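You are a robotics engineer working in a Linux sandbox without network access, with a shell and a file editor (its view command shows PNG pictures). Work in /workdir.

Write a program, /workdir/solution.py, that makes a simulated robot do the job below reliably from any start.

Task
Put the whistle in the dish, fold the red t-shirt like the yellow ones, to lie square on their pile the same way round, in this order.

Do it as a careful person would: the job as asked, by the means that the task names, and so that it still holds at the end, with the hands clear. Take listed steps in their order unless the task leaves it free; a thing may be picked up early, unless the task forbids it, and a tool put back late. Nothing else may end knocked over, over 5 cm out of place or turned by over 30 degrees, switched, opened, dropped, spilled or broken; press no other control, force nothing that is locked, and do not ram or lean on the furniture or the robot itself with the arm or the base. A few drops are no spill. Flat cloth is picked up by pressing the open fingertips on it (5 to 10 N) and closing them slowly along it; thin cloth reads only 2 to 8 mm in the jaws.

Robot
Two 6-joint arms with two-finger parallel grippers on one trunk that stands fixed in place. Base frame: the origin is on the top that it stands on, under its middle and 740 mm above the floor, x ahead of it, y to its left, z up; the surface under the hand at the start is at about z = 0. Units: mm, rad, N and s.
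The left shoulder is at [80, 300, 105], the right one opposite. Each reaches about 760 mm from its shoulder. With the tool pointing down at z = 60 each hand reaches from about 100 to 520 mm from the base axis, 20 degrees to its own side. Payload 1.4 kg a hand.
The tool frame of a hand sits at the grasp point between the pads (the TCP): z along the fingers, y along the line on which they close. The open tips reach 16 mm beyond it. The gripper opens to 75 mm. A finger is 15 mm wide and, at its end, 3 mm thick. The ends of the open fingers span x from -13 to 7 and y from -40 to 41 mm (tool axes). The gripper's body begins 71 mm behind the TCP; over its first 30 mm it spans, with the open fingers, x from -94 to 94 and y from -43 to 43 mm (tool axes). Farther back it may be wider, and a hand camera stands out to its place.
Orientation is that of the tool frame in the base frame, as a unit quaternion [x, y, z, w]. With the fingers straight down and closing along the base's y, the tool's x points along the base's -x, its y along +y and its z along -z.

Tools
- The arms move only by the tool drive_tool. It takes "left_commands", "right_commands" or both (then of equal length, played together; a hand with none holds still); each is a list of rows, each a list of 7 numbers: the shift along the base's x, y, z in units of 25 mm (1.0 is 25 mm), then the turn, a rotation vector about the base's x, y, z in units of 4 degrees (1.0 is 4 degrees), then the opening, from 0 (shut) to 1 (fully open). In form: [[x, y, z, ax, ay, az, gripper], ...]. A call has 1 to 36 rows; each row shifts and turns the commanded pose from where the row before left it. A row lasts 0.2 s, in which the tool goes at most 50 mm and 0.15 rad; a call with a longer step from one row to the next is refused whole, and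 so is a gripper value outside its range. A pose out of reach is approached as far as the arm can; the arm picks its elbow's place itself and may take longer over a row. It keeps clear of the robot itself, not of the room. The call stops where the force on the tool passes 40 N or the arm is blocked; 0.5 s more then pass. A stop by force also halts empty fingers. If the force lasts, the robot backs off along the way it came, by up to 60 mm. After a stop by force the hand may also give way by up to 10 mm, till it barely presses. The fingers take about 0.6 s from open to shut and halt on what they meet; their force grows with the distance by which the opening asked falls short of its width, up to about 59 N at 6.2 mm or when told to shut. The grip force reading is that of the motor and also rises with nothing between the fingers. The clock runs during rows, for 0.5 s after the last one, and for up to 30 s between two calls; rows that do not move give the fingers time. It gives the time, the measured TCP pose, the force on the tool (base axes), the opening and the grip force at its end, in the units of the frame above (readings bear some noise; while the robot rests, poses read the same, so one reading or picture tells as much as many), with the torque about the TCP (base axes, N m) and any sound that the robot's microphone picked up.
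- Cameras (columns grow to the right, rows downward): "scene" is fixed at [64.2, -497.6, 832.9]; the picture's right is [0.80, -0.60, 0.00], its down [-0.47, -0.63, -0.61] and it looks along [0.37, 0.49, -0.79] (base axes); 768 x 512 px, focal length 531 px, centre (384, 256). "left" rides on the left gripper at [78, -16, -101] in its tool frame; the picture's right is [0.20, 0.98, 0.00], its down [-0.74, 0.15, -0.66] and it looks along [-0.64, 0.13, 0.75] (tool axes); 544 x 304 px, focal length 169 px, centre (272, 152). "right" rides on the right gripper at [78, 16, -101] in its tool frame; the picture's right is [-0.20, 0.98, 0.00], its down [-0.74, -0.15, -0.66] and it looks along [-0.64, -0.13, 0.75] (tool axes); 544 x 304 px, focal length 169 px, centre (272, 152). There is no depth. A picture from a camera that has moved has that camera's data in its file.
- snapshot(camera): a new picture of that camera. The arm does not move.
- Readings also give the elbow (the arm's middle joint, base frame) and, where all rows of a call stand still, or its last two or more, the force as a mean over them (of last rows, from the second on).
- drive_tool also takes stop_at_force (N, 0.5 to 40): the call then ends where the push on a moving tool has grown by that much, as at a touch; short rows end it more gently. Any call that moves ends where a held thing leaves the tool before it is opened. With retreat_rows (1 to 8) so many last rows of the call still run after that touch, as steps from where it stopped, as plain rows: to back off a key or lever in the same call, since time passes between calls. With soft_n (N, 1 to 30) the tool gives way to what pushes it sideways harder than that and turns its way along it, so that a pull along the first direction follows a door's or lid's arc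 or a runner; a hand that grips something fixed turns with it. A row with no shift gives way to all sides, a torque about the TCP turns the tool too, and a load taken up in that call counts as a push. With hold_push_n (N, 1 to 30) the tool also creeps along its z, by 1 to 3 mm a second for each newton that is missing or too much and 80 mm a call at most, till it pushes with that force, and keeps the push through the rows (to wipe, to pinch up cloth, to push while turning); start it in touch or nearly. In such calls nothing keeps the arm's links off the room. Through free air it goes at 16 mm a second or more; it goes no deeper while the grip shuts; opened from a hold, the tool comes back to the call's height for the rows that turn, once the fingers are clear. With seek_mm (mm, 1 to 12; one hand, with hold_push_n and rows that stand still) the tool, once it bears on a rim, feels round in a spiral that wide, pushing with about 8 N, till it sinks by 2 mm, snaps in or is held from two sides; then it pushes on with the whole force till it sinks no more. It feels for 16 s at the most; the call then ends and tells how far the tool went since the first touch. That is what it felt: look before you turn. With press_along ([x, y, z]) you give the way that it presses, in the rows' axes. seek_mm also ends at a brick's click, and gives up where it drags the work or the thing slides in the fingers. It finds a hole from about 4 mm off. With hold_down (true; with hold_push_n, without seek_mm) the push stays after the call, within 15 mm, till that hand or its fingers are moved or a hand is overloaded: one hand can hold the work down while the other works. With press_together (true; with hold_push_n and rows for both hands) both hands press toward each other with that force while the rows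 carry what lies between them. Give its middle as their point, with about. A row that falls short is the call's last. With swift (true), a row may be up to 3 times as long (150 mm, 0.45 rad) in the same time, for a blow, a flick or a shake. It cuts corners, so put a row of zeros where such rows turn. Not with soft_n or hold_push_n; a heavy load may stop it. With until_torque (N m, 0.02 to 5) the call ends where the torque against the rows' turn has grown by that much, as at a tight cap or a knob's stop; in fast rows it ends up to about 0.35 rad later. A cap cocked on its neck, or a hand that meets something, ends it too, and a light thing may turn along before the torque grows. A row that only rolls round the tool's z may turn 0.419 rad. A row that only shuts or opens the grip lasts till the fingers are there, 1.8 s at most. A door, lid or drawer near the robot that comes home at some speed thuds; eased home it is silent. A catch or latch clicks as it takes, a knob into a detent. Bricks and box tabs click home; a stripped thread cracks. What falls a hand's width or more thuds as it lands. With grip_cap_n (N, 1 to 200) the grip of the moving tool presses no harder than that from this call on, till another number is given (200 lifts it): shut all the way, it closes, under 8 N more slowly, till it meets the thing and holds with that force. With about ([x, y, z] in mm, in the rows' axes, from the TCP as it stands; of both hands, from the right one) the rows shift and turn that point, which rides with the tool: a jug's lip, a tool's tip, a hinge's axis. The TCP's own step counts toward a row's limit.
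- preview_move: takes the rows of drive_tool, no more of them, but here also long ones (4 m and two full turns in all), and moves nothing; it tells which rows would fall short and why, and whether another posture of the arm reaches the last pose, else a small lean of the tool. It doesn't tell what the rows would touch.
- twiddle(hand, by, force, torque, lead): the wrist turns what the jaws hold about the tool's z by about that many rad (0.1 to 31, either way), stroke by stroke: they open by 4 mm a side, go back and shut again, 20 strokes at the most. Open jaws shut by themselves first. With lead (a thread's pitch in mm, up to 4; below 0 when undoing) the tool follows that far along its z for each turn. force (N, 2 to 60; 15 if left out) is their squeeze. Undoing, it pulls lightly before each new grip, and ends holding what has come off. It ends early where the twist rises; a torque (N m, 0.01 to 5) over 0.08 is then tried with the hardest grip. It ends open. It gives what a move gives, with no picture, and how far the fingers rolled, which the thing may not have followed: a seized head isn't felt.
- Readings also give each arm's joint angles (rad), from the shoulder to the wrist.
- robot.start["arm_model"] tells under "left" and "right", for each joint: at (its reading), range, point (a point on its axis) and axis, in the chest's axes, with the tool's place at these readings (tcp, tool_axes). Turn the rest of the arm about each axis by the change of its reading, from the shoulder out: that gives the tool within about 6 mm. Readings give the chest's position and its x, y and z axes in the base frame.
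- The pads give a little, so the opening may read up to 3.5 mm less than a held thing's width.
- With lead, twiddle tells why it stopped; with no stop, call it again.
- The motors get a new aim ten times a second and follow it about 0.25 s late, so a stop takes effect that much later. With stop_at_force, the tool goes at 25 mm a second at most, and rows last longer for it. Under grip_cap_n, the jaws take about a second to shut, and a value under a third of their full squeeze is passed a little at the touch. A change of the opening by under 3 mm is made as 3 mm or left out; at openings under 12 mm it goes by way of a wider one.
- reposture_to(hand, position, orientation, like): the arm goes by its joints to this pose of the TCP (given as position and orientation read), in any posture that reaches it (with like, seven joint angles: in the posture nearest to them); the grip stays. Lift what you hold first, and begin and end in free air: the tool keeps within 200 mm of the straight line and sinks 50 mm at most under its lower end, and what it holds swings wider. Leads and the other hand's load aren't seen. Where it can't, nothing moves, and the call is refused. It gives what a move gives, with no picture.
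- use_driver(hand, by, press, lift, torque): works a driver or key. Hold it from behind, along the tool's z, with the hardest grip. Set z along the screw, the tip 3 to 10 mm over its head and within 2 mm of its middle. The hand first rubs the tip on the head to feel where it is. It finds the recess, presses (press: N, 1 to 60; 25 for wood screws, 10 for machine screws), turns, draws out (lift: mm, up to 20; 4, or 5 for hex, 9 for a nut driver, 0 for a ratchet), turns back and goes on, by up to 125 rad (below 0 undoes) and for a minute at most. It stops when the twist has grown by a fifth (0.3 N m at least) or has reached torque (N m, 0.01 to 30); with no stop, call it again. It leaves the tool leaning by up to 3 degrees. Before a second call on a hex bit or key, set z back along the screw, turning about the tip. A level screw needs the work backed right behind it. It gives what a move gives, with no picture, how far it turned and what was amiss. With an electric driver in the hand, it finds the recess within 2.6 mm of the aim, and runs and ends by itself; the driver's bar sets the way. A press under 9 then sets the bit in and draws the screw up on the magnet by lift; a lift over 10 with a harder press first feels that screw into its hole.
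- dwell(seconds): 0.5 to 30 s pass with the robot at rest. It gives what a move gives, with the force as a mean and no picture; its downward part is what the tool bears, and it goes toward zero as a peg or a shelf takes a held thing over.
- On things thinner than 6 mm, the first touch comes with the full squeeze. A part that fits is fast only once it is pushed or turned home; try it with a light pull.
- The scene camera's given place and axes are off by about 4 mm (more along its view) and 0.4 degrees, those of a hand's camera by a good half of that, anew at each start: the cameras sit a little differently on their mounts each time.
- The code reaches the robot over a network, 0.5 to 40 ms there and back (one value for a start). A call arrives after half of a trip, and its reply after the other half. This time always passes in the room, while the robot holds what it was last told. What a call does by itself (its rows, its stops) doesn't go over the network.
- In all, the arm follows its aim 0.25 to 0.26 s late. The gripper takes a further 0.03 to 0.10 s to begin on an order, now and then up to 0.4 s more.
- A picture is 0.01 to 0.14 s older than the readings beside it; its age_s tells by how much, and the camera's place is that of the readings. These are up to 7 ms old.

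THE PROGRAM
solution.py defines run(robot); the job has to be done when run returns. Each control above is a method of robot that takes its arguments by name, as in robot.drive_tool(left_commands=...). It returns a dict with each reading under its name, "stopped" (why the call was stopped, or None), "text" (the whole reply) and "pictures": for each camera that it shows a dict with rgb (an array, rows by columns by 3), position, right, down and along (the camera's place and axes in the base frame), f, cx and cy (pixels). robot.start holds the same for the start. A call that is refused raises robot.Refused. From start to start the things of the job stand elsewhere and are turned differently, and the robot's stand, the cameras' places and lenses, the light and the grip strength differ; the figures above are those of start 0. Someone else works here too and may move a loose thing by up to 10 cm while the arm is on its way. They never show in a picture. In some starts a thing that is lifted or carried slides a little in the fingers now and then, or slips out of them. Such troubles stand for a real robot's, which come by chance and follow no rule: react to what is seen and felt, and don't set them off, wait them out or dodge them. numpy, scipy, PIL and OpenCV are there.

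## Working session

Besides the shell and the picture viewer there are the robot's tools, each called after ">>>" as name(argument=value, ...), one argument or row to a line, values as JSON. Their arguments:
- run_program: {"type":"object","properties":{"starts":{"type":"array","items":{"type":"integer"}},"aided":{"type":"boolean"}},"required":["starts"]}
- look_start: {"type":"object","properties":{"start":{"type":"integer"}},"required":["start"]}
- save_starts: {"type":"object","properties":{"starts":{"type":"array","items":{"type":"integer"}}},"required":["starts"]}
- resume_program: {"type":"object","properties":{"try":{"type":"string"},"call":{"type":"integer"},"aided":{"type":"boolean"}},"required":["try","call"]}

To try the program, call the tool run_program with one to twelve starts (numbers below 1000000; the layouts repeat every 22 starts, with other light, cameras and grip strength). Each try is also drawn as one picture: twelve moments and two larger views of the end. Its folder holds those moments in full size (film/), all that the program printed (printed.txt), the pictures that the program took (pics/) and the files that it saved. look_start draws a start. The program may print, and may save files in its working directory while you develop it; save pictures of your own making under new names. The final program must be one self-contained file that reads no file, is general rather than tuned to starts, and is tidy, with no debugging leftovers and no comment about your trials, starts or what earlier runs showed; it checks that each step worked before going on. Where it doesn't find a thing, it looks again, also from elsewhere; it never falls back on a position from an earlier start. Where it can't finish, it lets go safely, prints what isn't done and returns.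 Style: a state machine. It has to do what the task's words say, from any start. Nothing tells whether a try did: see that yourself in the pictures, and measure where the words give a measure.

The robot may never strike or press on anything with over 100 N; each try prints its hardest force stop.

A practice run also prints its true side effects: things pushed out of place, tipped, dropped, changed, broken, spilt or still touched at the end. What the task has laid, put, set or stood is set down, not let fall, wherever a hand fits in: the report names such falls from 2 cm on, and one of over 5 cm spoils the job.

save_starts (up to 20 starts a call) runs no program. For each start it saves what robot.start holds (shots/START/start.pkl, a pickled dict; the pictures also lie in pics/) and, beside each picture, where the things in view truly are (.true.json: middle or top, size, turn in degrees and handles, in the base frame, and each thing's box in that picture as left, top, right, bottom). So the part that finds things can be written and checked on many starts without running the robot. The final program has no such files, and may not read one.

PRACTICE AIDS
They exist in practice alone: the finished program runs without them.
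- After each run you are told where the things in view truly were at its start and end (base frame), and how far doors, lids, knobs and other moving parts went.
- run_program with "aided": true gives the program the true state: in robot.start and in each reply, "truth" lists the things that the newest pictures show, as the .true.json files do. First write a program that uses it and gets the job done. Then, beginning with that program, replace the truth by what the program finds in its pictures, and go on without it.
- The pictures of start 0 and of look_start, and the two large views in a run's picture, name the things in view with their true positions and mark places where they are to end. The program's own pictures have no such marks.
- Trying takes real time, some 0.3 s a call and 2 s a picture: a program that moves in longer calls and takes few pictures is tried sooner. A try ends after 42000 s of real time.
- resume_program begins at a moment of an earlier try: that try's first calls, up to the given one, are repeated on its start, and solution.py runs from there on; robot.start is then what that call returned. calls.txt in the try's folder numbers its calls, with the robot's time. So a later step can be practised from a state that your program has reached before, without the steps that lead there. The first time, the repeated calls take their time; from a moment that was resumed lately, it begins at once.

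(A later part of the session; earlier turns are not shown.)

```bash
cd /workdir && sed -n 195,390p src/job.py
```

```text
        arms.play([{"left": arms.aim["left"]}] * 7, hold_push_n=3, press_along=[0, 0, -1])
        arms.settle(["left"], 6.0)

    def find_whistle(self):
        pictures = self.look(1)
        self.dish = self.search(find_dish, self.free_table(), pictures)
        self.whistle = self.search(find_whistle, self.free_table(), pictures)
        self.keep_off()
        log("whistle", self.whistle, "dish", self.dish)
        self.whistle_done = self.dish.holds(self.whistle.centre, -14)
        if not self.whistle_done:
            return "pick_whistle"
        self.failures = 0
        return "done" if self.shirt_done else "inspect"

    def pick_whistle(self):
        arms = self.arms
        self.whistle = self.close_look(find_whistle, self.whistle, 0.78, 95)
        self.touch_down(self.whistle, 16, 0.78)
        arms.move(arms.shifted(["left"], 3 * UP))
        arms.play([{"left": arms.aim["left"]._replace(grip=0.0)}], grip_cap_n=20)
        if not 10 < arms.width("left") < 30:
            arms.release(["left"], 0.65)
            raise Stuck("the whistle is not in the jaws")
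        self.held = arms.pose("left")
        arms.move(arms.shifted(["left"], 35 * UP), pace=(20, 0.14))
        return "place_whistle"

    def place_whistle(self):
        self.dish = self.close_look(find_dish, self.dish, 0.0, 150)
        self.arms.check_hold(["left"])
        self.touch_down(self.dish, self.held.position[2] + 4, 0.0)
        self.held = None
        self.arms.release(["left"], 0.42)
        return "find_whistle"

    # ---- Spreading the shirt

    def inspect(self):
        """Look at the shirt and choose the next step."""
        last = self.history[-1] if self.history and self.failures < 3 else None
        pictures = self.look(0)
        self.cloth = Cloth(View(pictures, 6))
        for lookout in (1, 2):
            if self.cloth.hidden > (0.02 if last in ("first side", "second side", "half") else 0.08):
                pictures += self.look(lookout)
                self.cloth = Cloth(View(pictures, 6))
        stacked = self.pile.holds(self.cloth.centre, 40)
        if not stacked:
            self.pile = find_pile(pictures, self.table()) or self.pile
        self.dish = find_dish(pictures, self.around(self.dish)) or self.dish
        self.keep_off()
        self.fit = max((Fit(self.cloth, shape) for shape in SHAPES), key=lambda fit: fit.score)
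        dump(self, pictures)
        if last == "half" and stacked:
            self.did("stack")
            return "check_pile"
        if last in ("second side", "half") and self.squared(214, 22, 218):
            return "stack"
        if last in ("first side", "second side") and self.squared(425, 30, 203):
            return "fold_in_half"
        if last == "first side" and self.half_folded():
            return "fold_second_side"
        if len(self.history) >= (LAST_RETRY if stacked else MAX_ACTIONS) or late(self, stacked):
            return "done"
        for self.choice in self.lays(last):
            if self.can_lay(self.choice):
                return "lay"
        return "drag_out"

    def did(self, name):
        self.history.append(name)
        self.failures = 0
        return "inspect"

    def spot(self, edge, inward=None, depth=27, **how):
        inward = self.cloth.inward(edge) if inward is None else inward
        return Spot.edge(edge + (depth + 4 * (self.failures % 3)) * inward, bearing(inward), **how)

    def corner(self, place, outward):
        """The spot for the cloth's corner near a place of the fitted shape."""
        return self.spot(self.cloth.extreme(self.fit.rotation @ unit((*outward, 0)), self.fit.place(vec(*place, 0))))

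    def edge(self, place):
        return self.spot(self.cloth.nearest_edge(self.fit.place(vec(*place, 0))))

    def hem_corner(self):
        """The spot for the far hem corner, taken from the side."""
        return self.spot(self.cloth.nearest_edge(self.fit.place(vec(150, -24, 0))), -self.fit.rotation[:, 0], 24,
                         play=0.3, tilt=0.08)

    def lays(self, last):
        """Ways to go on from how the shirt lies, the best first."""
        fit, cloth = self.fit, self.cloth
        shape = fit.shape if fit.score > (0.25 if last == "sleeves" else 0.42) and last else None
        twice = self.history[-2:] == [last] * 2
        if shape is SIDEWAYS and cloth.face_up and fit.score > 0.77 - 0.035 * self.history[-10:].count("diagonal"):
            hem, shoulder = self.hem_corner(), Spot.pinch(fit.place(vec(FOLD_U, -378, 0)), bearing(fit.rotation[:, 0]), 0.3)
            yield Lay("first side", pair(hem, shoulder), (hem.point - shoulder.point) @ fit.rotation[:, 1] + 6, 340, 142)
        if shape is SIDEWAYS and ("diagonal" in self.history[-2:] if cloth.face_up else fit.score > 0.77 or not twice):
            for place in ((82, -412), (110, -397)):
                yield Lay("side", pair(self.corner((150, 0), (1, 1)), self.edge(place)), 385, 350)
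        if shape is SIDEWAYS:
            yield Lay("diagonal", pair(self.corner((-125, 0), (-1, 1)), self.corner((248, -310), (1, -0.2))), 480, 295)
        if shape is HEM_LEFT:
            for place in ((268, -295), (255, -325), (240, -355)):
                yield Lay("side", pair(self.corner((0, 0), (-0.3, 1)), self.edge(place)), 390, 345)
        if shape is BY_SLEEVES:
            yield Lay("diagonal", pair(self.corner((335, 150), (1, 1)), self.corner((0, -238), (-0.2, -1))), 480, 295)
        if last == "ends" or (shape is HEM_RIGHT and last != "sleeves"):
            tips = cloth.extreme(unit((-0.4, 1, 0))), cloth.extreme(unit((1, -0.3 if shape is HEM_RIGHT else 0.25, 0)))
            if norm(tips[0] - tips[1]) > 300:
                yield Lay("sleeves", pair(*map(self.spot, tips)), 480, 355)
        if last == "drag":
            tips = cloth.ends()
            if norm(tips[0] - tips[1]) > (410 if twice else 450):
                yield Lay("ends", pair(*map(self.spot, tips)), 480, 330)

    def lay_ends(self, lay, length):
        """Where the hands come down."""
        y = min(self.left_limit() - 30, -25 if lay.flap else np.inf)
        x = 60 + np.sqrt(max(120 ** 2 - (y - length + 300) ** 2, (88 if lay.flap else 68) ** 2))
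        return pair(vec(x - 0.25 * lay.flap, y, 14 + 0.3 * lay.flap), vec(x, y - length, 14))

    def lay_tops(self, lay, ends, x):
        """Where the hands hold the shirt so that it hangs free and straight."""
        return {h: vec(x, p[1], lay.drop + 52 + 0.54 * lay.flap * (h == "left")) for h, p in ends.items()}

    def plan_grasps(self, spots, *later):
        self.plan.errors.update({h: self.eyes.error(h, s.point) for h, s in spots.items()})
        return self.plan.grasps({h: s._replace(point=self.reading(h, s.point)) for h, s in spots.items()}, *later)

    def plan_lift(self, lay):
        span = lay.spots["left"].point - lay.spots["right"].point
        swing = wrap(np.pi / 2 - bearing(span))
        ends = self.lay_ends(lay, lay.length)
        slack = max(lay.length - norm(span), 0) / 2
        tops = {h: self.lay_tops(lay, ends, 422)[h] + vec(0, sign * slack, 15) for h, sign in pair(-1, 1).items()}
        grasps, cost = self.plan_grasps(lay.spots, tops, swing)
        stops = self.plan.track({h: g.pose for h, g in grasps.items()}, [
            self.stop({h: at_height(lay.spots[h].point * (1 - s) + tops[h] * s, 14 + (tops[h][2] - 14) * rise) for h in HANDS},
                      {h: grasps[h].azimuth + swing * s for h in HANDS})
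            for s, rise in ((0.02, 0.1), (0.15, 0.35), (0.35, 0.6), (0.55, 0.8), (0.8, 0.95), (1, 1))])
        return grasps, stops, {h: grasps[h].azimuth + swing for h in HANDS}, cost + self.plan.risk(stops)

    def can_lay(self, lay):
        if any(spot.point[0] > self.front - 20 or self.pile.holds(spot.point, 50) for spot in lay.spots.values()):
            return False
        try:
            cost = self.plan_lift(lay)[-1]
        except Stuck:
            cost = np.inf
        log("option", lay.name, [s.point.round()[:2] for s in lay.spots.values()], round(cost, 2))
        return cost < 3.5

    def grasp(self, grasps, height=60):
        """Hover, correct the aim by the hands' cameras, make sure that the shirt still lies there, and take it."""
        aimed = {h: self.eyes.error(h, at_height(g.pose.position, 0)) for h, g in grasps.items()}
        self.arms.hover({h: g.pose for h, g in grasps.items()}, height)
        for hand, grasp in grasps.items():
            view = View([self.eyes.picture(hand)], 6)
            near = view.seen & (norm(TABLE.points - grasp.pose.position) < 130) & (np.abs(self.cloth.depth) > 22)
            wrong = near & (view.red != self.cloth.mask) & ~TABLE.grown(self.cloth.print, 15)
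            error, twist = self.eyes.misreading(hand, self.arms.pose(hand).position)
            shift = (aimed[hand] - error) * vec(1, 1, 0)
            log("  aim", hand, shift.round(), np.degrees(twist).round(), "wrong", round(wrong.sum() / max(near.sum(), 1), 2), near.sum())
            if wrong.sum() > 0.25 * near.sum() > 50 and not self.failures:
                raise Stuck("the shirt has moved")
            grasps[hand] = self.plan.corrected(hand, grasp, shift, -twist)
        self.arms.take(grasps)

    def lift(self, stops, pace):
        self.arms.play(self.arms.path(stops[0], by_joints=True), slack=80)
        self.arms.settle(stops[0])
        self.arms.move(*stops[1:], pace=pace, by_joints=True)
        self.arms.check_hold(stops[0])

    def span(self):
        left, right = (self.arms.pose(h).tip for h in HANDS)
        return norm(left + self.eyes.error("left", left) - right - self.eyes.error("right", right))

    def stretch(self, length):
        """Part the hands until the cloth is taut or this long. Returns how far apart they can be."""
        arms = self.arms
        while (before := self.span()) < length - 8:
            step = min((length - before) / 2, 13)
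            arms.move({h: arms.aim[h]._replace(position=arms.aim[h].position + sign * step * Y)
                       for h, sign in pair(1, -1).items()})
            pull = (arms.read("right", "force") - arms.read("left", "force"))[1] / 2
            if pull > 8 or self.span() - before < 2 or (pull > 2.4 and self.span() - before < 1.5 * step):
                return self.span() - 8
        return min(self.span(), length)

    def lay(self):
        """Hang the shirt from two points and draw it toward the robot while it comes down."""
        arms, lay = self.arms, self.choice
```

```bash
cd /workdir && cat src/vision.py src/shirt.py
```

```text
class Grid:
    """Square cells over a part of the table; the first index runs along x, the second along y."""

    def __init__(self, low, high, cell):
        self.low, self.cell = at_height(low, 0), cell
        steps = [np.arange(a, b, cell) for a, b in zip(low[:2], high[:2])]
        self.points = np.stack(np.meshgrid(*steps, [0.0], indexing="ij"), axis=-1)[:, :, 0]

    def sample(self, image, points, order=0):
        index = np.moveaxis((points - self.low)[..., :2], -1, 0) / self.cell
        return ndimage.map_coordinates(image.astype(np.float32), index, order=order, mode="nearest")

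    def depth(self, mask):
        """Distance to the outline of the mask: above zero inside it, below zero outside."""
        inside, outside = (cv2.distanceTransform(np.uint8(m), cv2.DIST_L2, 5) for m in (mask, ~mask))
        return np.where(mask, inside - 0.5, 0.5 - outside) * self.cell

    def disc(self, radius):
        size = 2 * int(radius / self.cell + 0.5) + 1
        return cv2.getStructuringElement(cv2.MORPH_ELLIPSE, (size, size))

    def opened(self, mask, radius):
        return cv2.morphologyEx(np.uint8(mask), cv2.MORPH_OPEN, self.disc(radius)) > 0

    def closed(self, mask, radius):
        return cv2.morphologyEx(np.uint8(mask), cv2.MORPH_CLOSE, self.disc(radius)) > 0

    def grown(self, mask, radius):
        return cv2.dilate(np.uint8(mask), self.disc(radius)) > 0

    def rectangle(self, mask):
        """The tightest rectangle round a mask, with the bearing of its long side."""
        centre, size, angle = cv2.minAreaRect(np.float32(self.points[mask][:, :2]))
        angle = np.radians(angle) + (np.pi / 2 if size[0] < size[1] else 0)
        return Block(at_height(centre, 0), wrap(angle, np.pi), (vec(max(size), min(size)) + self.cell) / 2, 0.0)

    def hull(self, mask):
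        cells = np.int32(np.argwhere(mask)[:, ::-1])
        return cv2.fillConvexPoly(np.zeros(mask.shape, np.uint8), cv2.convexHull(cells), 1) > 0


TABLE = Grid((40, -800), (680, 500), 2.5)


def blobs(mask):
    """The connected parts of a mask, largest first."""
    labels, count = ndimage.label(mask)
    sizes = np.bincount(labels.ravel())[1:]
    return [labels == k + 1 for k in np.argsort(-sizes)[:min(count, 8)]]


class Picture:
    """A camera picture, with the robot's own parts blanked out."""

    def __init__(self, data, balls, radii, gripper=None):
        self.rgb = np.float32(data["rgb"])
        self.position = np.array(data["position"], float)
        self.axes = np.array([data["right"], data["down"], data["along"]], float)
        self.focal, self.centre = data["f"], vec(data["cx"], data["cy"]) - 0.5
        self.neutral, self.trust = np.zeros(3), 1.0
        self.clear = np.full(self.rgb.shape[:2], 255, np.uint8)
        for pixel, depth, radius in zip(*self.project(balls), radii):
            if depth > radius + 20:
                stretch = np.hypot(1, norm(pixel - self.centre) / self.focal)
                cv2.circle(self.clear, np.int32(pixel).tolist(), int((radius + 8) * self.focal / depth * stretch), 0, -1)
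        if gripper is not None:
            hull = cv2.convexHull(np.int32(self.project(gripper)[0]))
            cv2.fillConvexPoly(self.clear, hull, 0)
            cv2.polylines(self.clear, [hull], True, 0, 9)

    def project(self, points):
        local = (points - self.position) @ self.axes.T
        return self.centre + self.focal * local[..., :2] / np.maximum(local[..., 2:], 1), local[..., 2]

    def flatten(self, grid, z):
        """Logarithms of the colours seen on the level z, against the table top's own, and how well
        each cell is seen (0: not at all)."""
        points = grid.points + z * UP
        pixels, depth = self.project(points)
        pixels = np.float32(np.clip(pixels, -9, 9999))
        colours = cv2.remap(self.rgb, pixels, None, cv2.INTER_LINEAR, borderMode=cv2.BORDER_REPLICATE)
        seen = (cv2.remap(self.clear, pixels, None, cv2.INTER_LINEAR) == 255) & (depth > 1)
        distance = norm(points - self.position)
        steepness = (self.position[2] - z) / distance
        quality = seen * (steepness > 0.35) * steepness ** 2 * self.focal / distance
        return np.log(colours + 8) - self.neutral, self.trust * quality

    def table_colour(self):
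        """The commonest grey on the table, or None where too little of it shows."""
        colours, quality = self.flatten(TABLE, 0)
        colours = colours[(quality > 0) & (np.abs(TABLE.points[..., 0] - 305) < 195)]
        colours = colours[np.abs(np.diff(colours)).max(axis=1) < 0.25]
        return np.median(colours, axis=0) if len(colours) > 500 else None


class View:
    """What pictures show on one level, sorted by colour; each cell comes from those that see it best."""

    def __init__(self, pictures, z, choosy=3):
        colours, quality = (np.array(a) for a in zip(*(picture.flatten(TABLE, z) for picture in pictures)))
        weights = (quality / (quality.max(axis=0) + 1e-9))[..., None] ** choosy
        colours = (colours * weights).sum(axis=0) / (weights.sum(axis=0) + 1e-9)
        self.seen = quality.max(axis=0) > 0
        self.light = colours.mean(axis=-1)
        red_green, green_blue = colours[..., 0] - colours[..., 1], colours[..., 1] - colours[..., 2]
        self.grey = self.seen & (np.abs(red_green) < 0.22) & (np.abs(green_blue) < 0.22)
        self.red = self.seen & (red_green - green_blue > 0.35) & (red_green > 0.45)
        self.yellow = self.seen & (green_blue - red_green > 0.25) & (green_blue > 0.45)
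        self.warmth = self.seen * np.minimum(red_green + green_blue, 4 * np.minimum(red_green, green_blue + 0.05))
        self.whiteness = self.seen * (self.light - np.abs(red_green) / 2 - np.abs(green_blue))
        self.bare = self.grey & (np.abs(self.light) < 0.4)

    def grain(self):
        """The fine pattern of the bare table top, and where that shows."""
        bare = np.float32(~TABLE.grown(~self.bare, 8))
        fine, coarse = (cv2.GaussianBlur(np.float32(self.light) * bare, (0, 0), s)
                        / (cv2.GaussianBlur(bare, (0, 0), s) + 1e-6) for s in (1.2, 7))
        return np.clip(fine - coarse, -0.05, 0.05) * bare, bare


class Eyes:
    """Takes pictures, and finds where a hand camera truly is from the pattern of the table top."""

    POLE = np.outer(np.arange(30, 900, 25), UP)
    POLE_RADII = np.where(POLE[:, 2] < 130, 45, 18)
    ARM_RADII = np.maximum(Kinematics.RADII, 38)

    def __init__(self, arms):
        self.arms = arms
        self.neutral = {}
        self.grain, self.weight = np.zeros((2,) + TABLE.points.shape[:2], np.float32)
        self.errors = {h: [] for h in HANDS}

    def picture(self, camera):
        data = self.arms.robot.snapshot(camera=camera)["pictures"][camera]
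        balls = [self.arms.kin[h].balls(self.arms.joints(h))[:12 if h == camera else None] for h in HANDS]
        radii = [self.ARM_RADII[:len(b)] for b in balls]
        picture = Picture(data, np.vstack(balls + [self.POLE]), np.concatenate(radii + [self.POLE_RADII]),
                          self.gripper_hull(camera) if camera in HANDS else None)
        if self.neutral.get(camera) is None:
            self.neutral[camera] = picture.table_colour()
        if self.neutral[camera] is not None:
            picture.neutral = self.neutral[camera]
        if camera in HANDS:
            tcp, axes = self.arms.pose(camera).position, picture.axes
            local = axes @ (tcp - picture.position)
            if self.register(picture):
                self.errors[camera].append((tcp, picture.position + local @ picture.axes - tcp,
                                            turn_between(axes.T, picture.axes.T)))
            else:
                picture.trust = 0.3
                picture.position = picture.position + self.error(camera, tcp)
        return picture

    def misreading(self, hand, point):
        """The shift and the turn by which a hand near this point truly differs from how it is read."""
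        if not self.errors[hand]:
            return np.zeros((2, 3))
        known = np.array(self.errors[hand])
        return np.average(known[:, 1:], axis=0, weights=1 / (norm(known[:, 0] - point) ** 2 + 30 ** 2) ** 2)

    def error(self, hand, point):
        return self.misreading(hand, point)[0] * vec(1, 1, 0)

    def gripper_hull(self, hand):
        pose, half = self.arms.pose(hand), self.arms.width(hand) / 2
        outline = ((5, half + 3, 12), (-14, half + 3, 16), (-2, half + 22, -62), (-80, half + 30, -55),
                   (-10, 62, -75), (-10, 55, -105), (-80, 55, -130))
        return pose.position + np.array([(x, side * y, z) for side in (-1, 1) for x, y, z in outline]) @ pose.axes.T

    def learn(self, picture):
        """Add the table's pattern from a picture of known pose, where none is known yet."""
        pattern, bare = View([picture], 0).grain()
        new = (bare > 0) & (self.weight == 0) & (picture.trust == 1)
        self.grain[new], self.weight[new] = pattern[new], 1

    def matches(self, picture, reach):
        """Points of the table as the picture places them, and where their pattern truly lies."""
        pattern, bare = View([picture], 0).grain()
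        padded, side, pairs = np.pad(self.grain, reach), 12, []
        for i in range(side, len(bare) - side, 7):
            for j in range(side, len(bare[0]) - side, 7):
                patch = np.s_[i - side:i + side, j - side:j + side]
                if bare[patch].mean() > 0.7 and self.weight[patch].mean() > 0.6:
                    window = padded[i - side:i + side + 2 * reach, j - side:j + side + 2 * reach]
                    _, score, _, at = cv2.minMaxLoc(cv2.matchTemplate(window, pattern[patch], cv2.TM_CCOEFF_NORMED))
                    if score > 0.45:
                        pairs.append(TABLE.points[i, j] + np.outer((0, TABLE.cell), vec(at[1] - reach, at[0] - reach, 0)))
        return np.swapaxes(np.reshape(pairs, (-1, 2, 3)), 0, 1)

    def register(self, picture):
        """Correct the picture's pose; tells whether that worked."""
        position, axes, change = picture.position, picture.axes, np.zeros(6)

        def pose(change):
            return position + 9 * change[:3], axes @ turn(0.06 * change[3:]).T

        def misses(change):
            place, turned = pose(change)
            world = rays @ turned
            return (place - world * place[2] / world[:, 2:] - true)[:, :2]

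        def residuals(change, spread):
            miss = misses(change)
            return np.append(miss / np.hypot(spread, norm(miss))[:, None], change / 2)

        for reach, spreads in ((24, (25, 10, 5)), (8, (5, 3)), (4, (3,))):
            seen, true = self.matches(picture, reach)
            if len(seen) < 12:
                break
            rays = (seen - picture.position) @ picture.axes.T
            for spread in spreads:
                change = optimize.least_squares(residuals, change, args=(spread,), max_nfev=30).x
            picture.position, picture.axes = pose(change)
        else:
            if (norm(misses(change)) < 3).sum() > max(10, 0.6 * len(seen)) and np.abs(change).max() < 4:
                return True
        picture.position, picture.axes = position, axes
        return False


class Cloth:
    """The red shirt as it lies on the table."""

    def __init__(self, view):
        parts = blobs(TABLE.closed(TABLE.opened(view.red, 3), 5))
        if not parts or parts[0].sum() * TABLE.cell ** 2 < 8000:
            raise Stuck("the red shirt is not in sight")
        near = TABLE.grown(parts[0], 30)
        red = np.any([part for part in parts if (part & near).any()], axis=0)
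        white = (view.whiteness > 0.2) & TABLE.closed(red, 75)
        self.mask = ndimage.binary_fill_holes(TABLE.closed(red | white, 5))
        self.print = TABLE.opened(self.mask & ~red & (view.light > np.median(view.light[red]) + 0.45), 3)
        self.points = TABLE.points[self.mask]
        self.centre = self.points.mean(axis=0)
        self.area = len(self.points) * TABLE.cell ** 2
        self.face_up = self.print.sum() * TABLE.cell ** 2 > 250
        self.depth = cv2.GaussianBlur(TABLE.depth(self.mask), (0, 0), 1.5)
        slope = -np.stack(np.gradient(self.depth), axis=-1)
        self.normals = slope / (norm(slope)[..., None] + 1e-6)
        rim = TABLE.grown(self.mask, 8) & ~self.mask
        self.hidden = (rim & ~view.seen).sum() / rim.sum()

    def extreme(self, outward, near=None, radius=50):
        """The cloth's farthest point in a direction, or the farthest one near a given point."""
        points = self.points
        if near is not None:
            distances = norm(points - near)
            points = points[distances < max(radius, distances.min() + 15)]
        reach = points @ outward
        return points[reach > reach.max() - 3].mean(axis=0)

    def nearest_edge(self, point):
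        rim = TABLE.points[np.abs(self.depth) < TABLE.cell]
        return rim[norm(rim - point).argmin()]

    def inward(self, point):
        return unit(self.points[norm(self.points - point) < 60].mean(axis=0) - point)

    def inside_corner(self, end, side, from_end, from_side):
        """The point so far inside the cloth from the edges that face these two directions."""
        reach = self.points @ end
        across = (self.points @ side)[np.abs(reach - reach.max() + 45) < 10].max() - from_side
        return self.rim(across * side, end) - from_end * end

    def rim(self, point, way):
        """Where a line through the point leaves the cloth for good."""
        aside = norm(np.cross(self.points - point, way))
        return point + way * ((self.points[aside < aside.min() + 6] - point) @ way).max()

    def collar(self, box):
        """The point midway between the collar's tips, at the rear end of the folded shirt's rectangle."""
        tips = [self.extreme(-heading(box.yaw), box.centre + turn(box.yaw * UP) @ vec(-box.half[0], side, 0), 40)
                for side in (-56, 56)]
        middle = box.local(sum(tips) / 2)
        return box.centre + turn(box.yaw * UP) @ vec(middle[0], np.clip(middle[1], -10, 10), 0)

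    def ends(self):
        """The two points that lie farthest apart, the left one first."""
        ways = heading(np.radians(np.arange(0, 180, 5)))
        way = ways[np.ptp(self.points @ ways.T, axis=0).argmax()]
        return self.extreme(way), self.extreme(-way)

    def box(self, yaw):
        """The rectangle that the cloth's straight edges follow, with its yaw nearest to the given one."""
        def edges(k):
            local = self.points @ turn(yaw * UP)
            places = np.percentile(local[:, 1 - k], range(10, 91, 8), method="nearest")
            lanes = [local[np.abs(local[:, 1 - k] - at) < 4, k] for at in places]
            return places, np.array([(lane.min() - 0.5, lane.max() + 0.5) for lane in lanes])

        yaw += wrap(TABLE.rectangle(TABLE.opened(self.mask, 25)).yaw - yaw, np.pi / 2)
        places, sides = edges(1)
        yaw += np.clip(np.polyfit(places, sides.mean(axis=1), 1)[0], -0.2, 0.2)
        low, high = np.transpose([np.median(edges(k)[1], axis=0) for k in (0, 1)])
        return Block(turn(yaw * UP) @ at_height(low + high, 0) / 2, yaw, (high - low) / 2, 0.0)

    def excess(self, box):
        """How far the cloth sticks out of a rectangle, along it and across it."""
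        return np.abs(box.local(self.points)[:, :2]).max(axis=0) - box.half

    def cover(self, box):
        """The share of a rectangle that the cloth covers."""
        return self.mask[box.holds(TABLE.points)].mean()

    def flaw(self, pile):
        """The worst flaw of the shirt as it lies folded on the pile, as a share of what is allowed."""
        if not self.face_up:
            return np.inf
        box = self.box(pile.yaw)
        on_pile, size = pile.local(self.points)[:, :2], np.ptp(box.local(self.points)[:, :2], axis=0)
        edges = np.array([on_pile.max(axis=0), -on_pile.min(axis=0)])
        printed = box.local(TABLE.points[self.print]).mean(axis=0)
        return max(np.abs(edges - FOLDED_HALF).max() / 23, np.abs(size - 2 * FOLDED_HALF).max() / 23,
                   (FOLDED_HALF - box.half).max() / 12.5, (self.excess(box) / (15, 13)).max(), abs(box.yaw - pile.yaw) / 0.14,
                   (1 - self.area / size.prod()) / 0.17, abs(printed[0] - 42) / 30, abs(printed[1]) / 24)


def trace(corners, step):
    """Evenly spaced points round a counter-clockwise polygon, and the outward normals there."""
    points, normals = [], []
    for a, b in zip(corners, np.roll(corners, -1, axis=0)):
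        count = max(round(norm(b - a) / step), 1)
        points += [a + (b - a) * (k + 0.5) / count for k in range(count)]
        normals += [np.cross(unit(b - a), UP)] * count
    return np.array(points), np.array(normals)


class Shape:
    """The outline of the shirt when it has been laid out in a certain way (x ahead, y to the left).

    The edge nearer than x = loose is the one that the hands let go of, and may lie anyhow."""

    def __init__(self, name, corners, loose, give):
        self.name, self.loose, self.give = name, loose, give
        self.corners = np.array(corners, float) @ np.eye(2, 3)
        outline, normals = trace(self.corners, 12)
        firm = outline[:, 0] > loose
        self.outline, self.normals = outline[firm], normals[firm]
        self.middle = outline.mean(axis=0)
        self.knots = self.middle + np.array([(x, y, 0) for x in range(-180, 181, 120) for y in range(-240, 241, 120)])

    def basis(self, points):
        """The ways in which the shape can be bent, stretched and shifted."""
        bumps = np.exp(-(norm(points[..., None, :] - self.knots) / 130) ** 2)
        return np.concatenate([self.give * bumps, 0.006 * self.give * (points - self.middle)[..., :2],
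                               30 + 0 * points[..., :1]], axis=-1)


SLANT = ((0, 0), (185, 150), (200, 120), (285, 130), (275, 275), (245, 350), (180, 425), (110, 455), (0, 490))
BY_SLEEVES = Shape("by sleeves", ((-15, -235), (15, -240), (75, -205), (85, -158), (335, -150), (335, 150), (85, 158),
                                  (75, 205), (15, 240), (-15, 235)), 0, 8)
HEM_RIGHT = Shape("hem right", SLANT, 5, 14)
HEM_LEFT = Shape("hem left", [(x, -y) for x, y in SLANT[::-1]], 5, 14)
SIDEWAYS = Shape("sideways", ((-115, -395), (-56, -427), (0, -412), (56, -427), (128, -388), (248, -310), (198, -232),
                              (155, -245), (150, 0), (-115, 0)), -70, 8)
SHAPES = (BY_SLEEVES, HEM_RIGHT, HEM_LEFT, SIDEWAYS)


class Fit:
    """A shape, placed and bent so as to follow the cloth's outline."""

    def __init__(self, cloth, shape):
        self.cloth, self.shape = cloth, shape
        _, self.middle, angle = max((self.placing(a) for a in np.radians(np.arange(-30, 31, 5))), key=lambda p: p[0])
        self.rotation = turn(angle * UP)
        basis = shape.basis(shape.outline)
        self.bend = np.zeros((basis.shape[1], 2))
        for spread in (30, 30, 22, 22, 16, 16, 12, 12):
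            depth, normals, agree = self.compare()
            weights = agree / (1 + (depth / np.where(depth > 0, 2 * spread, spread)) ** 2) ** 2 / 8 ** 2
            rows = (basis[:, :, None] * normals[:, None, :]).reshape(len(basis), -1)
            wanted = depth + rows @ self.bend.ravel()
            self.bend = np.linalg.solve((rows.T * weights) @ rows + np.eye(rows.shape[1]),
                                        (rows.T * weights) @ wanted).reshape(-1, 2)
        depth, _, agree = self.compare()
        self.matched = agree * np.exp(-(depth / 9) ** 2)
        region = self.region(self.place(trace(shape.corners, 10)[0]))
        near = ((TABLE.points - self.middle) @ self.rotation + shape.middle)[..., 0] < shape.loose + 20
        self.odd = ((region != cloth.mask) * np.where(near, 0.3, 1)).sum() / region.sum()
        self.score = self.matched.mean() - 2 * self.odd - 0.005 * (self.bend ** 2).sum()

    def placing(self, angle):
        """Where the stiff shape fits best at this angle: how well, the place of its middle, the angle."""
        cloth, shape, cell, half = self.cloth, self.shape, 4 * TABLE.cell, 32
        edge = np.exp(-(cloth.depth / 22) ** 2)[..., None] * cloth.normals
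        image = cv2.blur(np.float32(np.dstack([edge, cloth.mask])), (4, 4))[::4, ::4]
        rotation = turn(angle * UP)

        def cells(points):
            return np.int32(((points - shape.middle) @ rotation.T)[:, :2] / cell + half + 0.5)

        layers = np.zeros((3, 2 * half + 1, 2 * half + 1), np.float32)
        layers[(slice(2), *cells(shape.outline).T)] = (shape.normals @ rotation.T)[:, :2].T
        cv2.fillPoly(layers[2], [cells(shape.corners)[:, ::-1]], 0.2)
        image = np.pad(image, ((half, half), (half, half), (0, 0)))
        _, score, _, at = cv2.minMaxLoc(cv2.matchTemplate(image, np.dstack(layers), cv2.TM_CCORR))
        return score, TABLE.low + cell * vec(at[1], at[0], 0), angle

    def place(self, points):
        """Where points of the shape lie on the table."""
        return (self.middle + (points - self.shape.middle) @ self.rotation.T
                + self.shape.basis(points) @ self.bend @ np.eye(2, 3))

    def region(self, points):
        cells = np.int32((points - TABLE.low)[:, 1::-1] / TABLE.cell + 0.5)
        return cv2.fillPoly(np.zeros(self.cloth.mask.shape, np.uint8), [cells], 1) > 0

    def compare(self):
        """For the shape's outline: how deep in the cloth, the cloth's normal, and how well they agree."""
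        points = self.place(self.shape.outline)
        normals = np.stack([TABLE.sample(self.cloth.normals[..., k], points, 1) for k in (0, 1)], axis=-1)
        cosine = (normals * (self.shape.normals @ self.rotation.T)[:, :2]).sum(axis=-1)
        return TABLE.sample(self.cloth.depth, points, 1), normals, np.clip((cosine - 0.6) / 0.25, 0, 1)
```

```bash
cd /workdir && cat src/plan.py src/motion.py src/things.py
```

```text
class Stuck(Exception):
    """A step could not be planned or did not work."""


class Pose(namedtuple("Pose", "position axes grip")):
    @classmethod
    def from_tip(cls, tip, axes, grip):
        return cls(tip - TIP_MM * axes[..., 2], axes, grip)

    @property
    def tip(self):
        return self.position + TIP_MM * self.axes[..., 2]


Shortlist = namedtuple("Shortlist", "index costs joints balls")
Grasp = namedtuple("Grasp", "pose follow azimuth bearing")


def flip_roll(run_bearing, direction):
    """How far a hand has to roll to follow an edge that it has taken when that is turned over in this direction."""
    return 2 * wrap(bearing(direction) - run_bearing)


class Block(namedtuple("Block", "centre yaw half top")):
    """An upright box on the table; half holds half of its length, which runs along yaw, and of its width."""

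    def local(self, points):
        return (points - self.centre) @ turn(self.yaw * UP)

    def holds(self, points, margin=0.0):
        return (np.abs(self.local(points)[..., :2]) < self.half + margin).all(axis=-1)

    def corners(self):
        return self.centre + np.array([(1, 1, 0), (-1, 1, 0), (-1, -1, 0), (1, -1, 0)]) * vec(*self.half, 0) @ turn(-self.yaw * UP)


class Spot(namedtuple("Spot", "point bearing play run tilts lean", defaults=(0 * X,))):
    """Where to take cloth. One fingertip runs along the table to the point, in the direction of the
    bearing (give or take play), while the other one stands on the cloth. The tool takes one of the tilts,
    the first if it can, so that the running finger stays down however thick the cloth is. Across the run,
    the fingers should point along lean, by as many radians as it is long."""

    @classmethod
    def pinch(cls, point, bearing=0.0, play=np.pi):
        return cls(point, bearing, play, 17.0, (0.0,))

    @classmethod
    def edge(cls, point, bearing, play=0.5, tilt=0.0):
        return cls(point, bearing, play, 39.0, (tilt, tilt / 2, 0.0) if tilt else (0.0,))


class Planner:
    """Picks tool orientations that are in reach and keep the arms clear of the room and of each other."""

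    RADII = Kinematics.RADII
    TILTS = np.concatenate([np.zeros((1, 3))] + [
        np.radians(size) * heading(np.linspace(0, 2 * np.pi, min(3 + size // 2, 24), endpoint=False))
        for size in range(7, 100, 7)])
    TURNS = (turn(TILTS)[:, None] @ turn(np.outer((0, -0.4, 0.4), UP))).reshape(-1, 3, 3)
    TURN_COSTS = (norm(TILTS)[:, None] ** 2 + vec(0, 0.12, 0.12)).ravel()
    LEAST_RADIUS = ((120, 200, 280, 480), (92, 117, 141, 200))
    TRUNK = [Block(vec(0, 0, 0), 0.0, vec(25, 25), 900.0), Block(vec(0, 0, 0), 0.0, vec(45, 45), 130.0)]

    def __init__(self, model):
        self.kin = {h: Kinematics(h, model[h]) for h in HANDS}
        self.body = self.TRUNK + [Block(kin.base, 0.0, vec(38, 102), 68.0) for kin in self.kin.values()]
        self.blocks = []
        self.errors = dict.fromkeys(HANDS, 0)

    def balls(self, hand, joints):
        return self.kin[hand].balls(joints) + self.errors[hand]

    def clearance(self, balls):
        """Least distance of an arm, fingers aside, from the table, the blocks and its own base."""
        centres, radii = balls[..., 6:-2, :], self.RADII[6:-2]
        distances = [centres[..., 2]]
        for block in self.body + self.blocks:
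            distances.append(norm(np.maximum(np.abs(block.local(centres)) - vec(*block.half, block.top), 0)))
        return np.minimum((np.min(distances, axis=0) - radii).min(axis=-1),
                          gap(balls[..., 13:, :], self.RADII[13:], balls[..., :6, :], self.RADII[:6]))

    def crowding(self, balls, other_balls):
        """A cost for the two arms coming close."""
        distance = gap(balls[..., 2:, :], self.RADII[2:], other_balls[..., 2:, :], self.RADII[2:])
        return np.maximum(35 - distance, 0) / 11

    def risk(self, rows):
        """The worst cost for closeness along rows of poses of both hands; over 3 means a touch."""
        balls = [self.balls(h, kin.inverse(*(np.array([row[h][k] for row in rows]) for k in (0, 1)))[0])
                 for h, kin in self.kin.items()]
        return max(self.crowding(*balls).max(), *((12 - self.clearance(b).min()) / 8 for b in balls), 0)

    def shortlist(self, hand, positions, axes, costs, count=180):
        """The cheapest of the candidate poses that suit one arm alone."""
        kin = self.kin[hand]
        joints, margin = kin.inverse(positions, axes)
        index = np.flatnonzero(margin > 0.05)
        if len(index) == 0:
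            raise Stuck("a place is out of reach")
        index = index[np.argsort(costs[index])][:3 * count]
        balls = self.balls(hand, joints[index])
        costs = costs[index] + np.maximum(18 - self.clearance(balls), 0) / 10
        order = np.argsort(costs)[:count]
        return Shortlist(index[order], costs[order], joints[index[order]], balls[order])

    def pair(self, lists):
        """The cheapest entry of each hand's shortlist such that the arms stay apart, and the cost."""
        if len(lists) == 1:
            return {h: found.index[0] for h, found in lists.items()}, min(f.costs[0] for f in lists.values())
        left, right = lists["left"], lists["right"]
        best = (np.inf, 0, 0)
        for i, cost in enumerate(left.costs):
            if cost + right.costs[0] >= best[0]:
                break
            costs = cost + right.costs + self.crowding(right.balls, left.balls[i])
            best = min(best, (costs.min(), i, costs.argmin()))
        return {"left": left.index[best[1]], "right": right.index[best[2]]}, best[0]

    def grasps(self, spots, goals, swing=0.0, over=None):
        """How each hand takes its spot, and the cost. On the hands' way to their goals the cloth is to
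        swing round the vertical by so much and, if over gives a direction, to be turned over."""
        lists, found = {}, {}
        for hand, spot in spots.items():
            kin = self.kin[hand]
            tilt, lean, off, flip = (a.ravel() for a in np.meshgrid(
                spot.tilts, np.radians(np.arange(-32, 49, 8)), np.linspace(-1, 1, 7) * min(spot.play, 1.35),
                (-np.pi / 2, np.pi / 2)))
            own = kin.azimuth(spot.point)
            ahead, azimuth = heading(spot.bearing + off), own + wrap(spot.bearing + off + flip - own)
            last = azimuth + swing + (0 if over is None else flip_roll(spot.bearing + off, over))
            axes = turn(np.cross(ahead, UP) * tilt[:, None]) @ tool_frame(azimuth, lean)
            grip = max(0.45, (spot.run + 2) / OPEN_MM)
            to_lead = axes[:, :, 1] * np.sign(flip)[:, None] * (grip * OPEN_MM / 2 + 1)
            positions = spot.point + 4 * UP - spot.run * ahead - TIP_MM * axes[:, :, 2] - to_lead
            costs = (1.8 * (spot.tilts[0] - tilt) + 2 * (lean - heading(azimuth) @ spot.lean) ** 2
                     + 0.2 * np.abs(off) / spot.play + 0.05 * (azimuth - own) ** 2
                     + np.clip(np.abs(last - kin.azimuth(goals[hand])) - 1.7, 0, 1.5)
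                     + 2.0 * (over is not None) * (np.abs(azimuth - own) > 2.05)
                     + 9.0 * (kin.inverse(positions, axes)[1] < 0.05) + (kin.inverse(positions + 45 * UP, axes)[1] < 0.03))
            follow = (spot.run * ahead + to_lead) * vec(1, 1, 0)
            lists[hand] = self.shortlist(hand, positions + follow, axes, costs)
            found[hand] = (positions, axes, grip, follow, azimuth, spot.bearing + off)
        picks, cost = self.pair(lists)
        result = {}
        for hand, k in picks.items():
            positions, axes, grip, *rest = found[hand]
            result[hand] = Grasp(Pose(positions[k], axes[k], grip), *(values[k] for values in rest))
        return result, cost

    def corrected(self, hand, grasp, shift, twist):
        """A grasp shifted, and turned by as much of a rotation vector as the arm can reach."""
        position = grasp.pose.position + shift
        for share in (1, 0.7, 0.4, 0):
            axes = turn(share * twist) @ grasp.pose.axes
            if all(self.kin[hand].inverse(position + step, axes)[1] > 0 for step in (20 * UP, grasp.follow)):
                break
        return grasp._replace(pose=Pose(position, axes, grasp.pose.grip))

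    def astride(self, hand, point, yaw, now, like=None):
        """Tool axes that close across the yaw at a point, the same way round as now if that will do:
        as upright as can be, or leaning like the given ones."""
        flip, lean, tilt = (a.ravel() for a in np.meshgrid((0, np.pi), np.radians(np.arange(-40, 41, 4)),
                                                           np.radians(np.arange(-28, 29, 4))))
        axes = turn(heading(yaw) * tilt[:, None]) @ tool_frame(yaw + flip, lean)
        costs = norm((axes[:, 2] - (-UP if like is None else like[2])) * vec(1, 3, 0))
        costs += 2.0 * (self.kin[hand].inverse(point + 40 * UP, axes)[1] < 0.05) + 0.15 * (axes[:, :, 1] @ now[:, 1] < 0)
        return axes[self.shortlist(hand, point, axes, costs).index[0]]

    def within_reach(self, hand, tip, room=0):
        """A place for the fingertips, shifted along x as far as the arm needs."""
        x, y, z = tip - self.kin[hand].base
        near, far = (np.interp(z, *self.LEAST_RADIUS) + room) ** 2 - y * y, 710 ** 2 - y * y - (z - 105) ** 2
        return tip + X * (np.clip(x, np.sqrt(max(near, 0)), np.sqrt(max(far, 100 ** 2))) - x)

    def easy(self, hand, position, azimuth, tip=0):
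        """Fingers down and tipped by a rotation vector, leaning outward the more the higher they are."""
        own = self.kin[hand].azimuth(position)
        lean = np.interp(position[2], (140, 470), (0, 1.25)) * heading(own - np.pi / 2)
        room = norm((position - self.kin[hand].base)[:2]) - np.interp(position[2], *self.LEAST_RADIUS)
        roll = np.interp(room, (0, 30), (0.95, 1.9))
        return turn(lean + tip) @ tool_frame(own + np.clip(azimuth - own, -roll, roll))

    def track(self, start, stops, hinges=None):
        """Poses with the fingertips at the stops and near their axes, with small steps of the joints between.
        For each stop, hinges may give a direction in the tool and the one in the room that it should keep to."""
        def turned(pose, turns):
            return Pose.from_tip(pose.tip, turns @ pose.axes, pose.grip)

        def costs(hand, k):
            if hinges is None:
                return self.TURN_COSTS
            own, wanted = hinges[k][hand]
            return 0.4 * self.TURN_COSTS + 4 * norm(self.TURNS @ stops[k][hand].axes @ own - wanted) ** 2

        chosen, tracks = {}, {}
        lists = {h: [self.shortlist(h, *turned(stop[h], self.TURNS)[:2], costs(h, k)) for k, stop in enumerate(stops)]
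                 for h in start}
        for hand in list(start) * len(start):
            joints, totals, links = self.kin[hand].inverse(*start[hand][:2])[0][None], np.zeros(1), []
            balls, others = [self.balls(hand, joints)] + [found.balls for found in lists[hand]], tracks.get(other(hand))
            for k, found in enumerate(lists[hand]):
                strides = ((found.joints[:, None] - joints) ** 2).sum(axis=-1)
                steps = totals + 1.5 * strides + 4 * np.minimum(strides, 1) ** 2
                links.append(steps.argmin(axis=1))
                totals, joints = steps.min(axis=1) + found.costs, found.joints
                if others:
                    totals += np.maximum(self.crowding(found.balls, others[k + 1]),
                                         self.crowding((found.balls + balls[k][links[k]]) / 2, (others[k + 1] + others[k]) / 2))
            picks = [totals.argmin()]
            for link in links[::-1]:
                picks.insert(0, link[picks[0]])
            chosen[hand], tracks[hand] = picks[1:], [b[pick] for b, pick in zip(balls, picks)]
        return [{h: turned(stop[h], self.TURNS[lists[h][k].index[chosen[h][k]]]) for h in start} for k, stop in enumerate(stops)]


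# Joint angles from which the hand cameras overlook the table: the first pair suits the shirt, the second the pile and the dish.
LOOKOUTS = ({"left": vec(0.19, 0.05, 0.91, 1.38, 0.93, -1.7), "right": vec(-1.25, -0.16, 1.25, 1.38, -0.39, 1.66)},
            {"left": vec(0.45, 0.08, 1.05, 1.32, 0.63, -1.65), "right": vec(-0.13, -0.16, 1.49, 1.32, -0.68, 1.43)},
            {"left": vec(-0.3, -0.2, 1.1, 1.38, 0.5, -1.5), "right": vec(-1.6, -0.3, 1.3, 1.38, -0.2, 1.6)},
            {"left": vec(-0.04, -0.18, 1.1, 1.33, -0.15, 1.65), "right": vec(-0.26, -0.23, 1.18, 1.31, 0.09, 1.72)})
LEFT_CAMERA = vec(78, -16, -101)


class Arms:
    """Plays paths of tool poses on both arms and keeps the newest readings."""

    LINE, QUICK = (48.0, 0.14), (100.0, 0.3)

    def __init__(self, robot):
        self.robot = robot
        self.readings = robot.start
        self.plan = Planner(robot.start["arm_model"])
        self.kin = self.plan.kin
        self.grip = {h: min(self.width(h) / OPEN_MM, 1.0) for h in HANDS}
        self.aim = {h: self.pose(h) for h in HANDS}

    def read(self, hand, name):
        return np.array(self.readings[f"{hand}_{name}"], float)

    def width(self, hand):
        return float(self.read(hand, "gripper_width"))

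    def pose(self, hand):
        axes = Rotation.from_quat(self.read(hand, "orientation")).as_matrix()
        return Pose(self.read(hand, "position"), axes, self.grip[hand])

    def joints(self, hand):
        return self.kin[hand].from_readings(self.read(hand, "joint angles"))

    def path(self, goals, start=None, pace=LINE, by_joints=False):
        """Rows of poses that take the hands to their goals together."""
        start = start or self.aim

        def poses(hand, count):
            a, b, kin = start[hand], goals[hand], self.kin[hand]
            shares = np.arange(count + 1) / count
            if by_joints:
                qa, qb = kin.inverse(*a[:2])[0], kin.inverse(*b[:2])[0]
                return [Pose(*kin.forward(qa + (qb - qa) * s), b.grip) for s in shares]
            swing = turn_between(a.axes, b.axes)
            return [Pose(a.position + (b.position - a.position) * s, turn(swing * s) @ a.axes, b.grip)
                    for s in shares]

        count = 1
        while True:
            tracks = {h: poses(h, count) for h in goals}
            excess = max(max(norm(b.position - a.position) / pace[0],
                             norm(turn_between(a.axes, b.axes)) / pace[1])
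                         for track in tracks.values() for a, b in zip(track, track[1:]))
            if excess <= 1:
                return [{h: tracks[h][k] for h in goals} for k in range(1, count + 1)]
            count = max(count + 1, int(count * excess))

    def through(self, stops, start=None, **how):
        """One path through several sets of goals."""
        rows = []
        for goals in stops:
            rows += self.path(goals, rows[-1] if rows else start, **how)
        return rows

    def commands(self, rows, start):
        result = {}
        for hand in rows[0]:
            track = [start[hand]] + [row[hand] for row in rows]
            result[f"{hand}_commands"] = [
                [*map(float, (b.position - a.position) / 25),
                 *map(float, np.degrees(turn_between(a.axes, b.axes)) / 4), float(b.grip)]
                for a, b in zip(track, track[1:])]
        return result

    def settle(self, hands, sunk=0.0):
        """Take the measured poses as the ones aimed at, or as lying so far over them."""
        self.aim.update(self.shifted(hands, -sunk * UP))

    def play(self, rows, slack=45.0, **options):
        for first in range(0, len(rows), 36):
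            part = rows[first:first + 36]
            commands = self.commands(part, self.aim)
            steps = np.abs(np.concatenate(list(commands.values())))
            long = norm(steps[:, :3]).max() > 1.98 or norm(steps[:, 3:6]).max() > 2.1
            self.readings = self.robot.drive_tool(**commands, **options, **({"swift": True} if long else {}))
            self.aim.update(part[-1])
            self.grip.update({h: p.grip for h, p in part[-1].items()})
            short = any(norm(self.pose(h).position - p.position) > slack for h, p in part[-1].items())
            if self.readings["stopped"] or short:
                self.settle(part[-1])
                raise Stuck(self.readings["stopped"] or "a hand fell short of its goal")

    def move(self, *stops, **how):
        self.play(self.through(stops, **how))

    def arrive(self, goals):
        """Make up for what the soft joints have left the hands short of their goals."""
        for _ in range(2):
            misses = {h: goal.tip - self.pose(h).tip for h, goal in goals.items()}
            if max(map(norm, misses.values())) > 4:
                self.play(self.path({h: self.aim[h]._replace(position=self.aim[h].position + np.clip(0.9 * miss, -14, 14))
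                                     for h, miss in misses.items()}, pace=(8, 0.14)), slack=80)

    def shifted(self, hands, shift, grip=None):
        poses = {h: self.pose(h) for h in hands}
        return {h: Pose(p.position + shift, p.axes, p.grip if grip is None else grip) for h, p in poses.items()}

    def parked(self, hand):
        return Pose(*self.kin[hand].forward(LOOKOUTS[0][hand]), self.grip[hand])

    def travel(self, *stops):
        """Through free air by the joints: both arms together or, where that is safer, one after the other."""
        alone = {h: [{h: stop[h]} for stop in stops] for h in stops[0]}
        routes, costed = [[stops]], []
        for h in alone if len(alone) == 2 else ():
            routes += [[alone[h], alone[other(h)]], [[{h: self.parked(h)}], alone[other(h)], alone[h]]]
        for route in routes:
            legs, rows = [], [self.aim]
            for leg in route:
                legs.append(self.through(leg, rows[-1], pace=self.QUICK, by_joints=True))
                rows += [{**rows[-1], **row} for row in legs[-1]]
            costed.append((self.plan.risk(rows) + 0.4 * len(route), legs))
        for leg in min(costed, key=lambda entry: entry[0])[1]:
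            self.play(leg)
        self.settle(alone)

    def hover(self, poses, height, descent=90):
        """Bring the hands to so far over these poses, from above."""
        self.travel(*self.plan.track(poses, [{h: p._replace(position=p.position + z * UP) for h, p in poses.items()}
                                             for z in sorted({height, height + descent})])[::-1])

    def take(self, grasps):
        """Set the fingertips down and close them along the table."""
        down, press = {h: g.pose for h, g in grasps.items()}, dict(hold_push_n=6, press_along=[0, 0, -1], grip_cap_n=200)
        rows = self.path({h: p._replace(position=p.position + 22 * UP) for h, p in down.items()}, pace=(25, 0.14))
        self.play(rows + self.path(down, rows[-1], pace=(8.1, 0.14)), slack=50)
        rows = [{h: Pose(down[h].position + shut * (g.follow + g.pose.axes[:, 0]), down[h].axes, g.pose.grip * (1 - shut))
                 for h, g in grasps.items()} for shut in [0] * 7 + [0.25, 0.5, 0.75, 1, 1]]
        try:
            self.play(rows, slack=70, **press)
        except Stuck:
            if "left the tool" not in str(self.readings["stopped"]):
                raise
            self.play([self.shifted(grasps, 0, 0.0)] * 4, **press)
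        self.settle(grasps, 12.0)
        self.check_hold(grasps)

    def check_hold(self, hands):
        if min(self.width(h) for h in hands) < 0.75:
            raise Stuck("a hand is empty")

    def release(self, hands, grip=0.3, brushes=()):
        """Open a little, draw the fingers out along their length or brush the cloth's edge flat with them, and rise."""
        start = {h: self.aim[h]._replace(grip=grip) for h in hands}
        rows = [{h: p._replace(position=p.position - 0.6 * k * p.axes[:, 2]) for h, p in start.items()} for k in (1, 2, 3, 4)]
        away = {h: 38 * brushes[h] + 9 * UP if h in brushes else -30 * p.axes[:, 2] for h, p in start.items()}
        stops = self.plan.track(start, [{h: p._replace(position=p.position + away[h] + up * UP + self.outward(h, p) * share)
                                         for h, p in start.items()} for up, share in ((0, 0.4), (55, 1))])
        self.play(rows + self.through(stops, rows[-1], pace=(30, 0.2), by_joints=True), slack=80)
        self.settle(hands)

    def outward(self, hand, pose):
        """The shift that takes a hand out of the cramped ring round its arm's base."""
        reach = (pose.position - self.kin[hand].base) * vec(1, 1, 0)
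        return unit(reach) * max(160 - norm(reach), 0)


WHISTLE_HALF, DISH_HALF, PILE_HALF = vec(27, 11), vec(51, 36), vec(108, 88)
WHISTLE_TOP, DISH_TOP, PILE_TOP = 22.0, 18.0, 50.0
FOLDED_HALF = vec(114, 94)


def find_box(strength, seen, levels, half, limit):
    """The patch that stands out in strength and comes nearest to a rectangle of this size, or None."""
    best, area = None, 4 * half.prod() / TABLE.cell ** 2
    for level in levels:
        labels, _ = ndimage.label(strength > level, np.ones((3, 3)))
        sizes = np.bincount(labels.ravel())
        for label in np.flatnonzero((sizes > 0.3 * area) & (sizes < 2 * area)):
            patch = labels == label
            box, hull = TABLE.rectangle(patch), TABLE.hull(patch)
            around = TABLE.grown(hull, 12) & ~TABLE.grown(hull, 5)
            misfit = (np.abs(box.half - half).sum() + 30 * max(0.85 - hull.sum() * TABLE.cell ** 2 / (4 * box.half.prod()), 0)
                      + 25 * (strength[around] > level - 0.08).mean() + 25 * max(0.8 - seen[around].mean(), 0))
            if misfit < limit:
                best, limit = box, misfit
    return best


def find_whistle(pictures, area):
    view = View(pictures, WHISTLE_TOP / 2)
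    cloth = TABLE.grown(TABLE.opened(view.red | view.yellow, 20), 12)
    top = TABLE.grown(TABLE.opened(view.grey & (view.light > -0.4), 8), 45)
    strength = np.where(area & top & view.seen & ~cloth, view.warmth, 9)
    box = find_box(strength, view.seen, np.arange(0.25, 1.3, 0.1), WHISTLE_HALF, 17)
    return box and box._replace(top=WHISTLE_TOP)


def find_dish(pictures, area):
    view = View(pictures, DISH_TOP - 2)
    cloth = TABLE.closed(TABLE.opened(view.red | view.yellow, 15), 60)
    box = find_box(view.whiteness * (area & ~cloth), view.seen, np.arange(0.08, 0.6, 0.05), DISH_HALF, 11)
    return box and box._replace(top=DISH_TOP)


def footprint(pictures, colour, levels, area):
    """The rectangle that a thick flat thing of this colour covers on all of the levels, or None."""
    parts = [blobs(TABLE.closed(TABLE.opened(getattr(View(pictures, z), colour) & area, 4), 15)) for z in levels]
    common = all(parts) and np.all([TABLE.hull(part[0]) for part in parts], axis=0)
    return TABLE.rectangle(common) if np.any(common) else None


def find_pile(pictures, area):
    """The yellow pile, with its yaw pointing from the collar to the fold, or None."""
    box = footprint(pictures, "yellow", (PILE_TOP - 4, 14), area)
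    if box is None or np.abs(box.half - PILE_HALF).max() > 14:
        return None
    view = View(pictures, PILE_TOP - 4)
    printed = box.local(TABLE.points[box.holds(TABLE.points, -20) & view.seen & ~view.yellow])[:, 0]
    return box._replace(yaw=wrap(box.yaw + np.pi * (printed.mean() < 0)), top=PILE_TOP) if len(printed) else None


def front_edge(pictures):
    """How far ahead the table top reaches."""
    bare = blobs(TABLE.opened(View(pictures, 0).bare, 8))
    return np.percentile(TABLE.points[bare[0]][:, 0], 99.5) + 12
```

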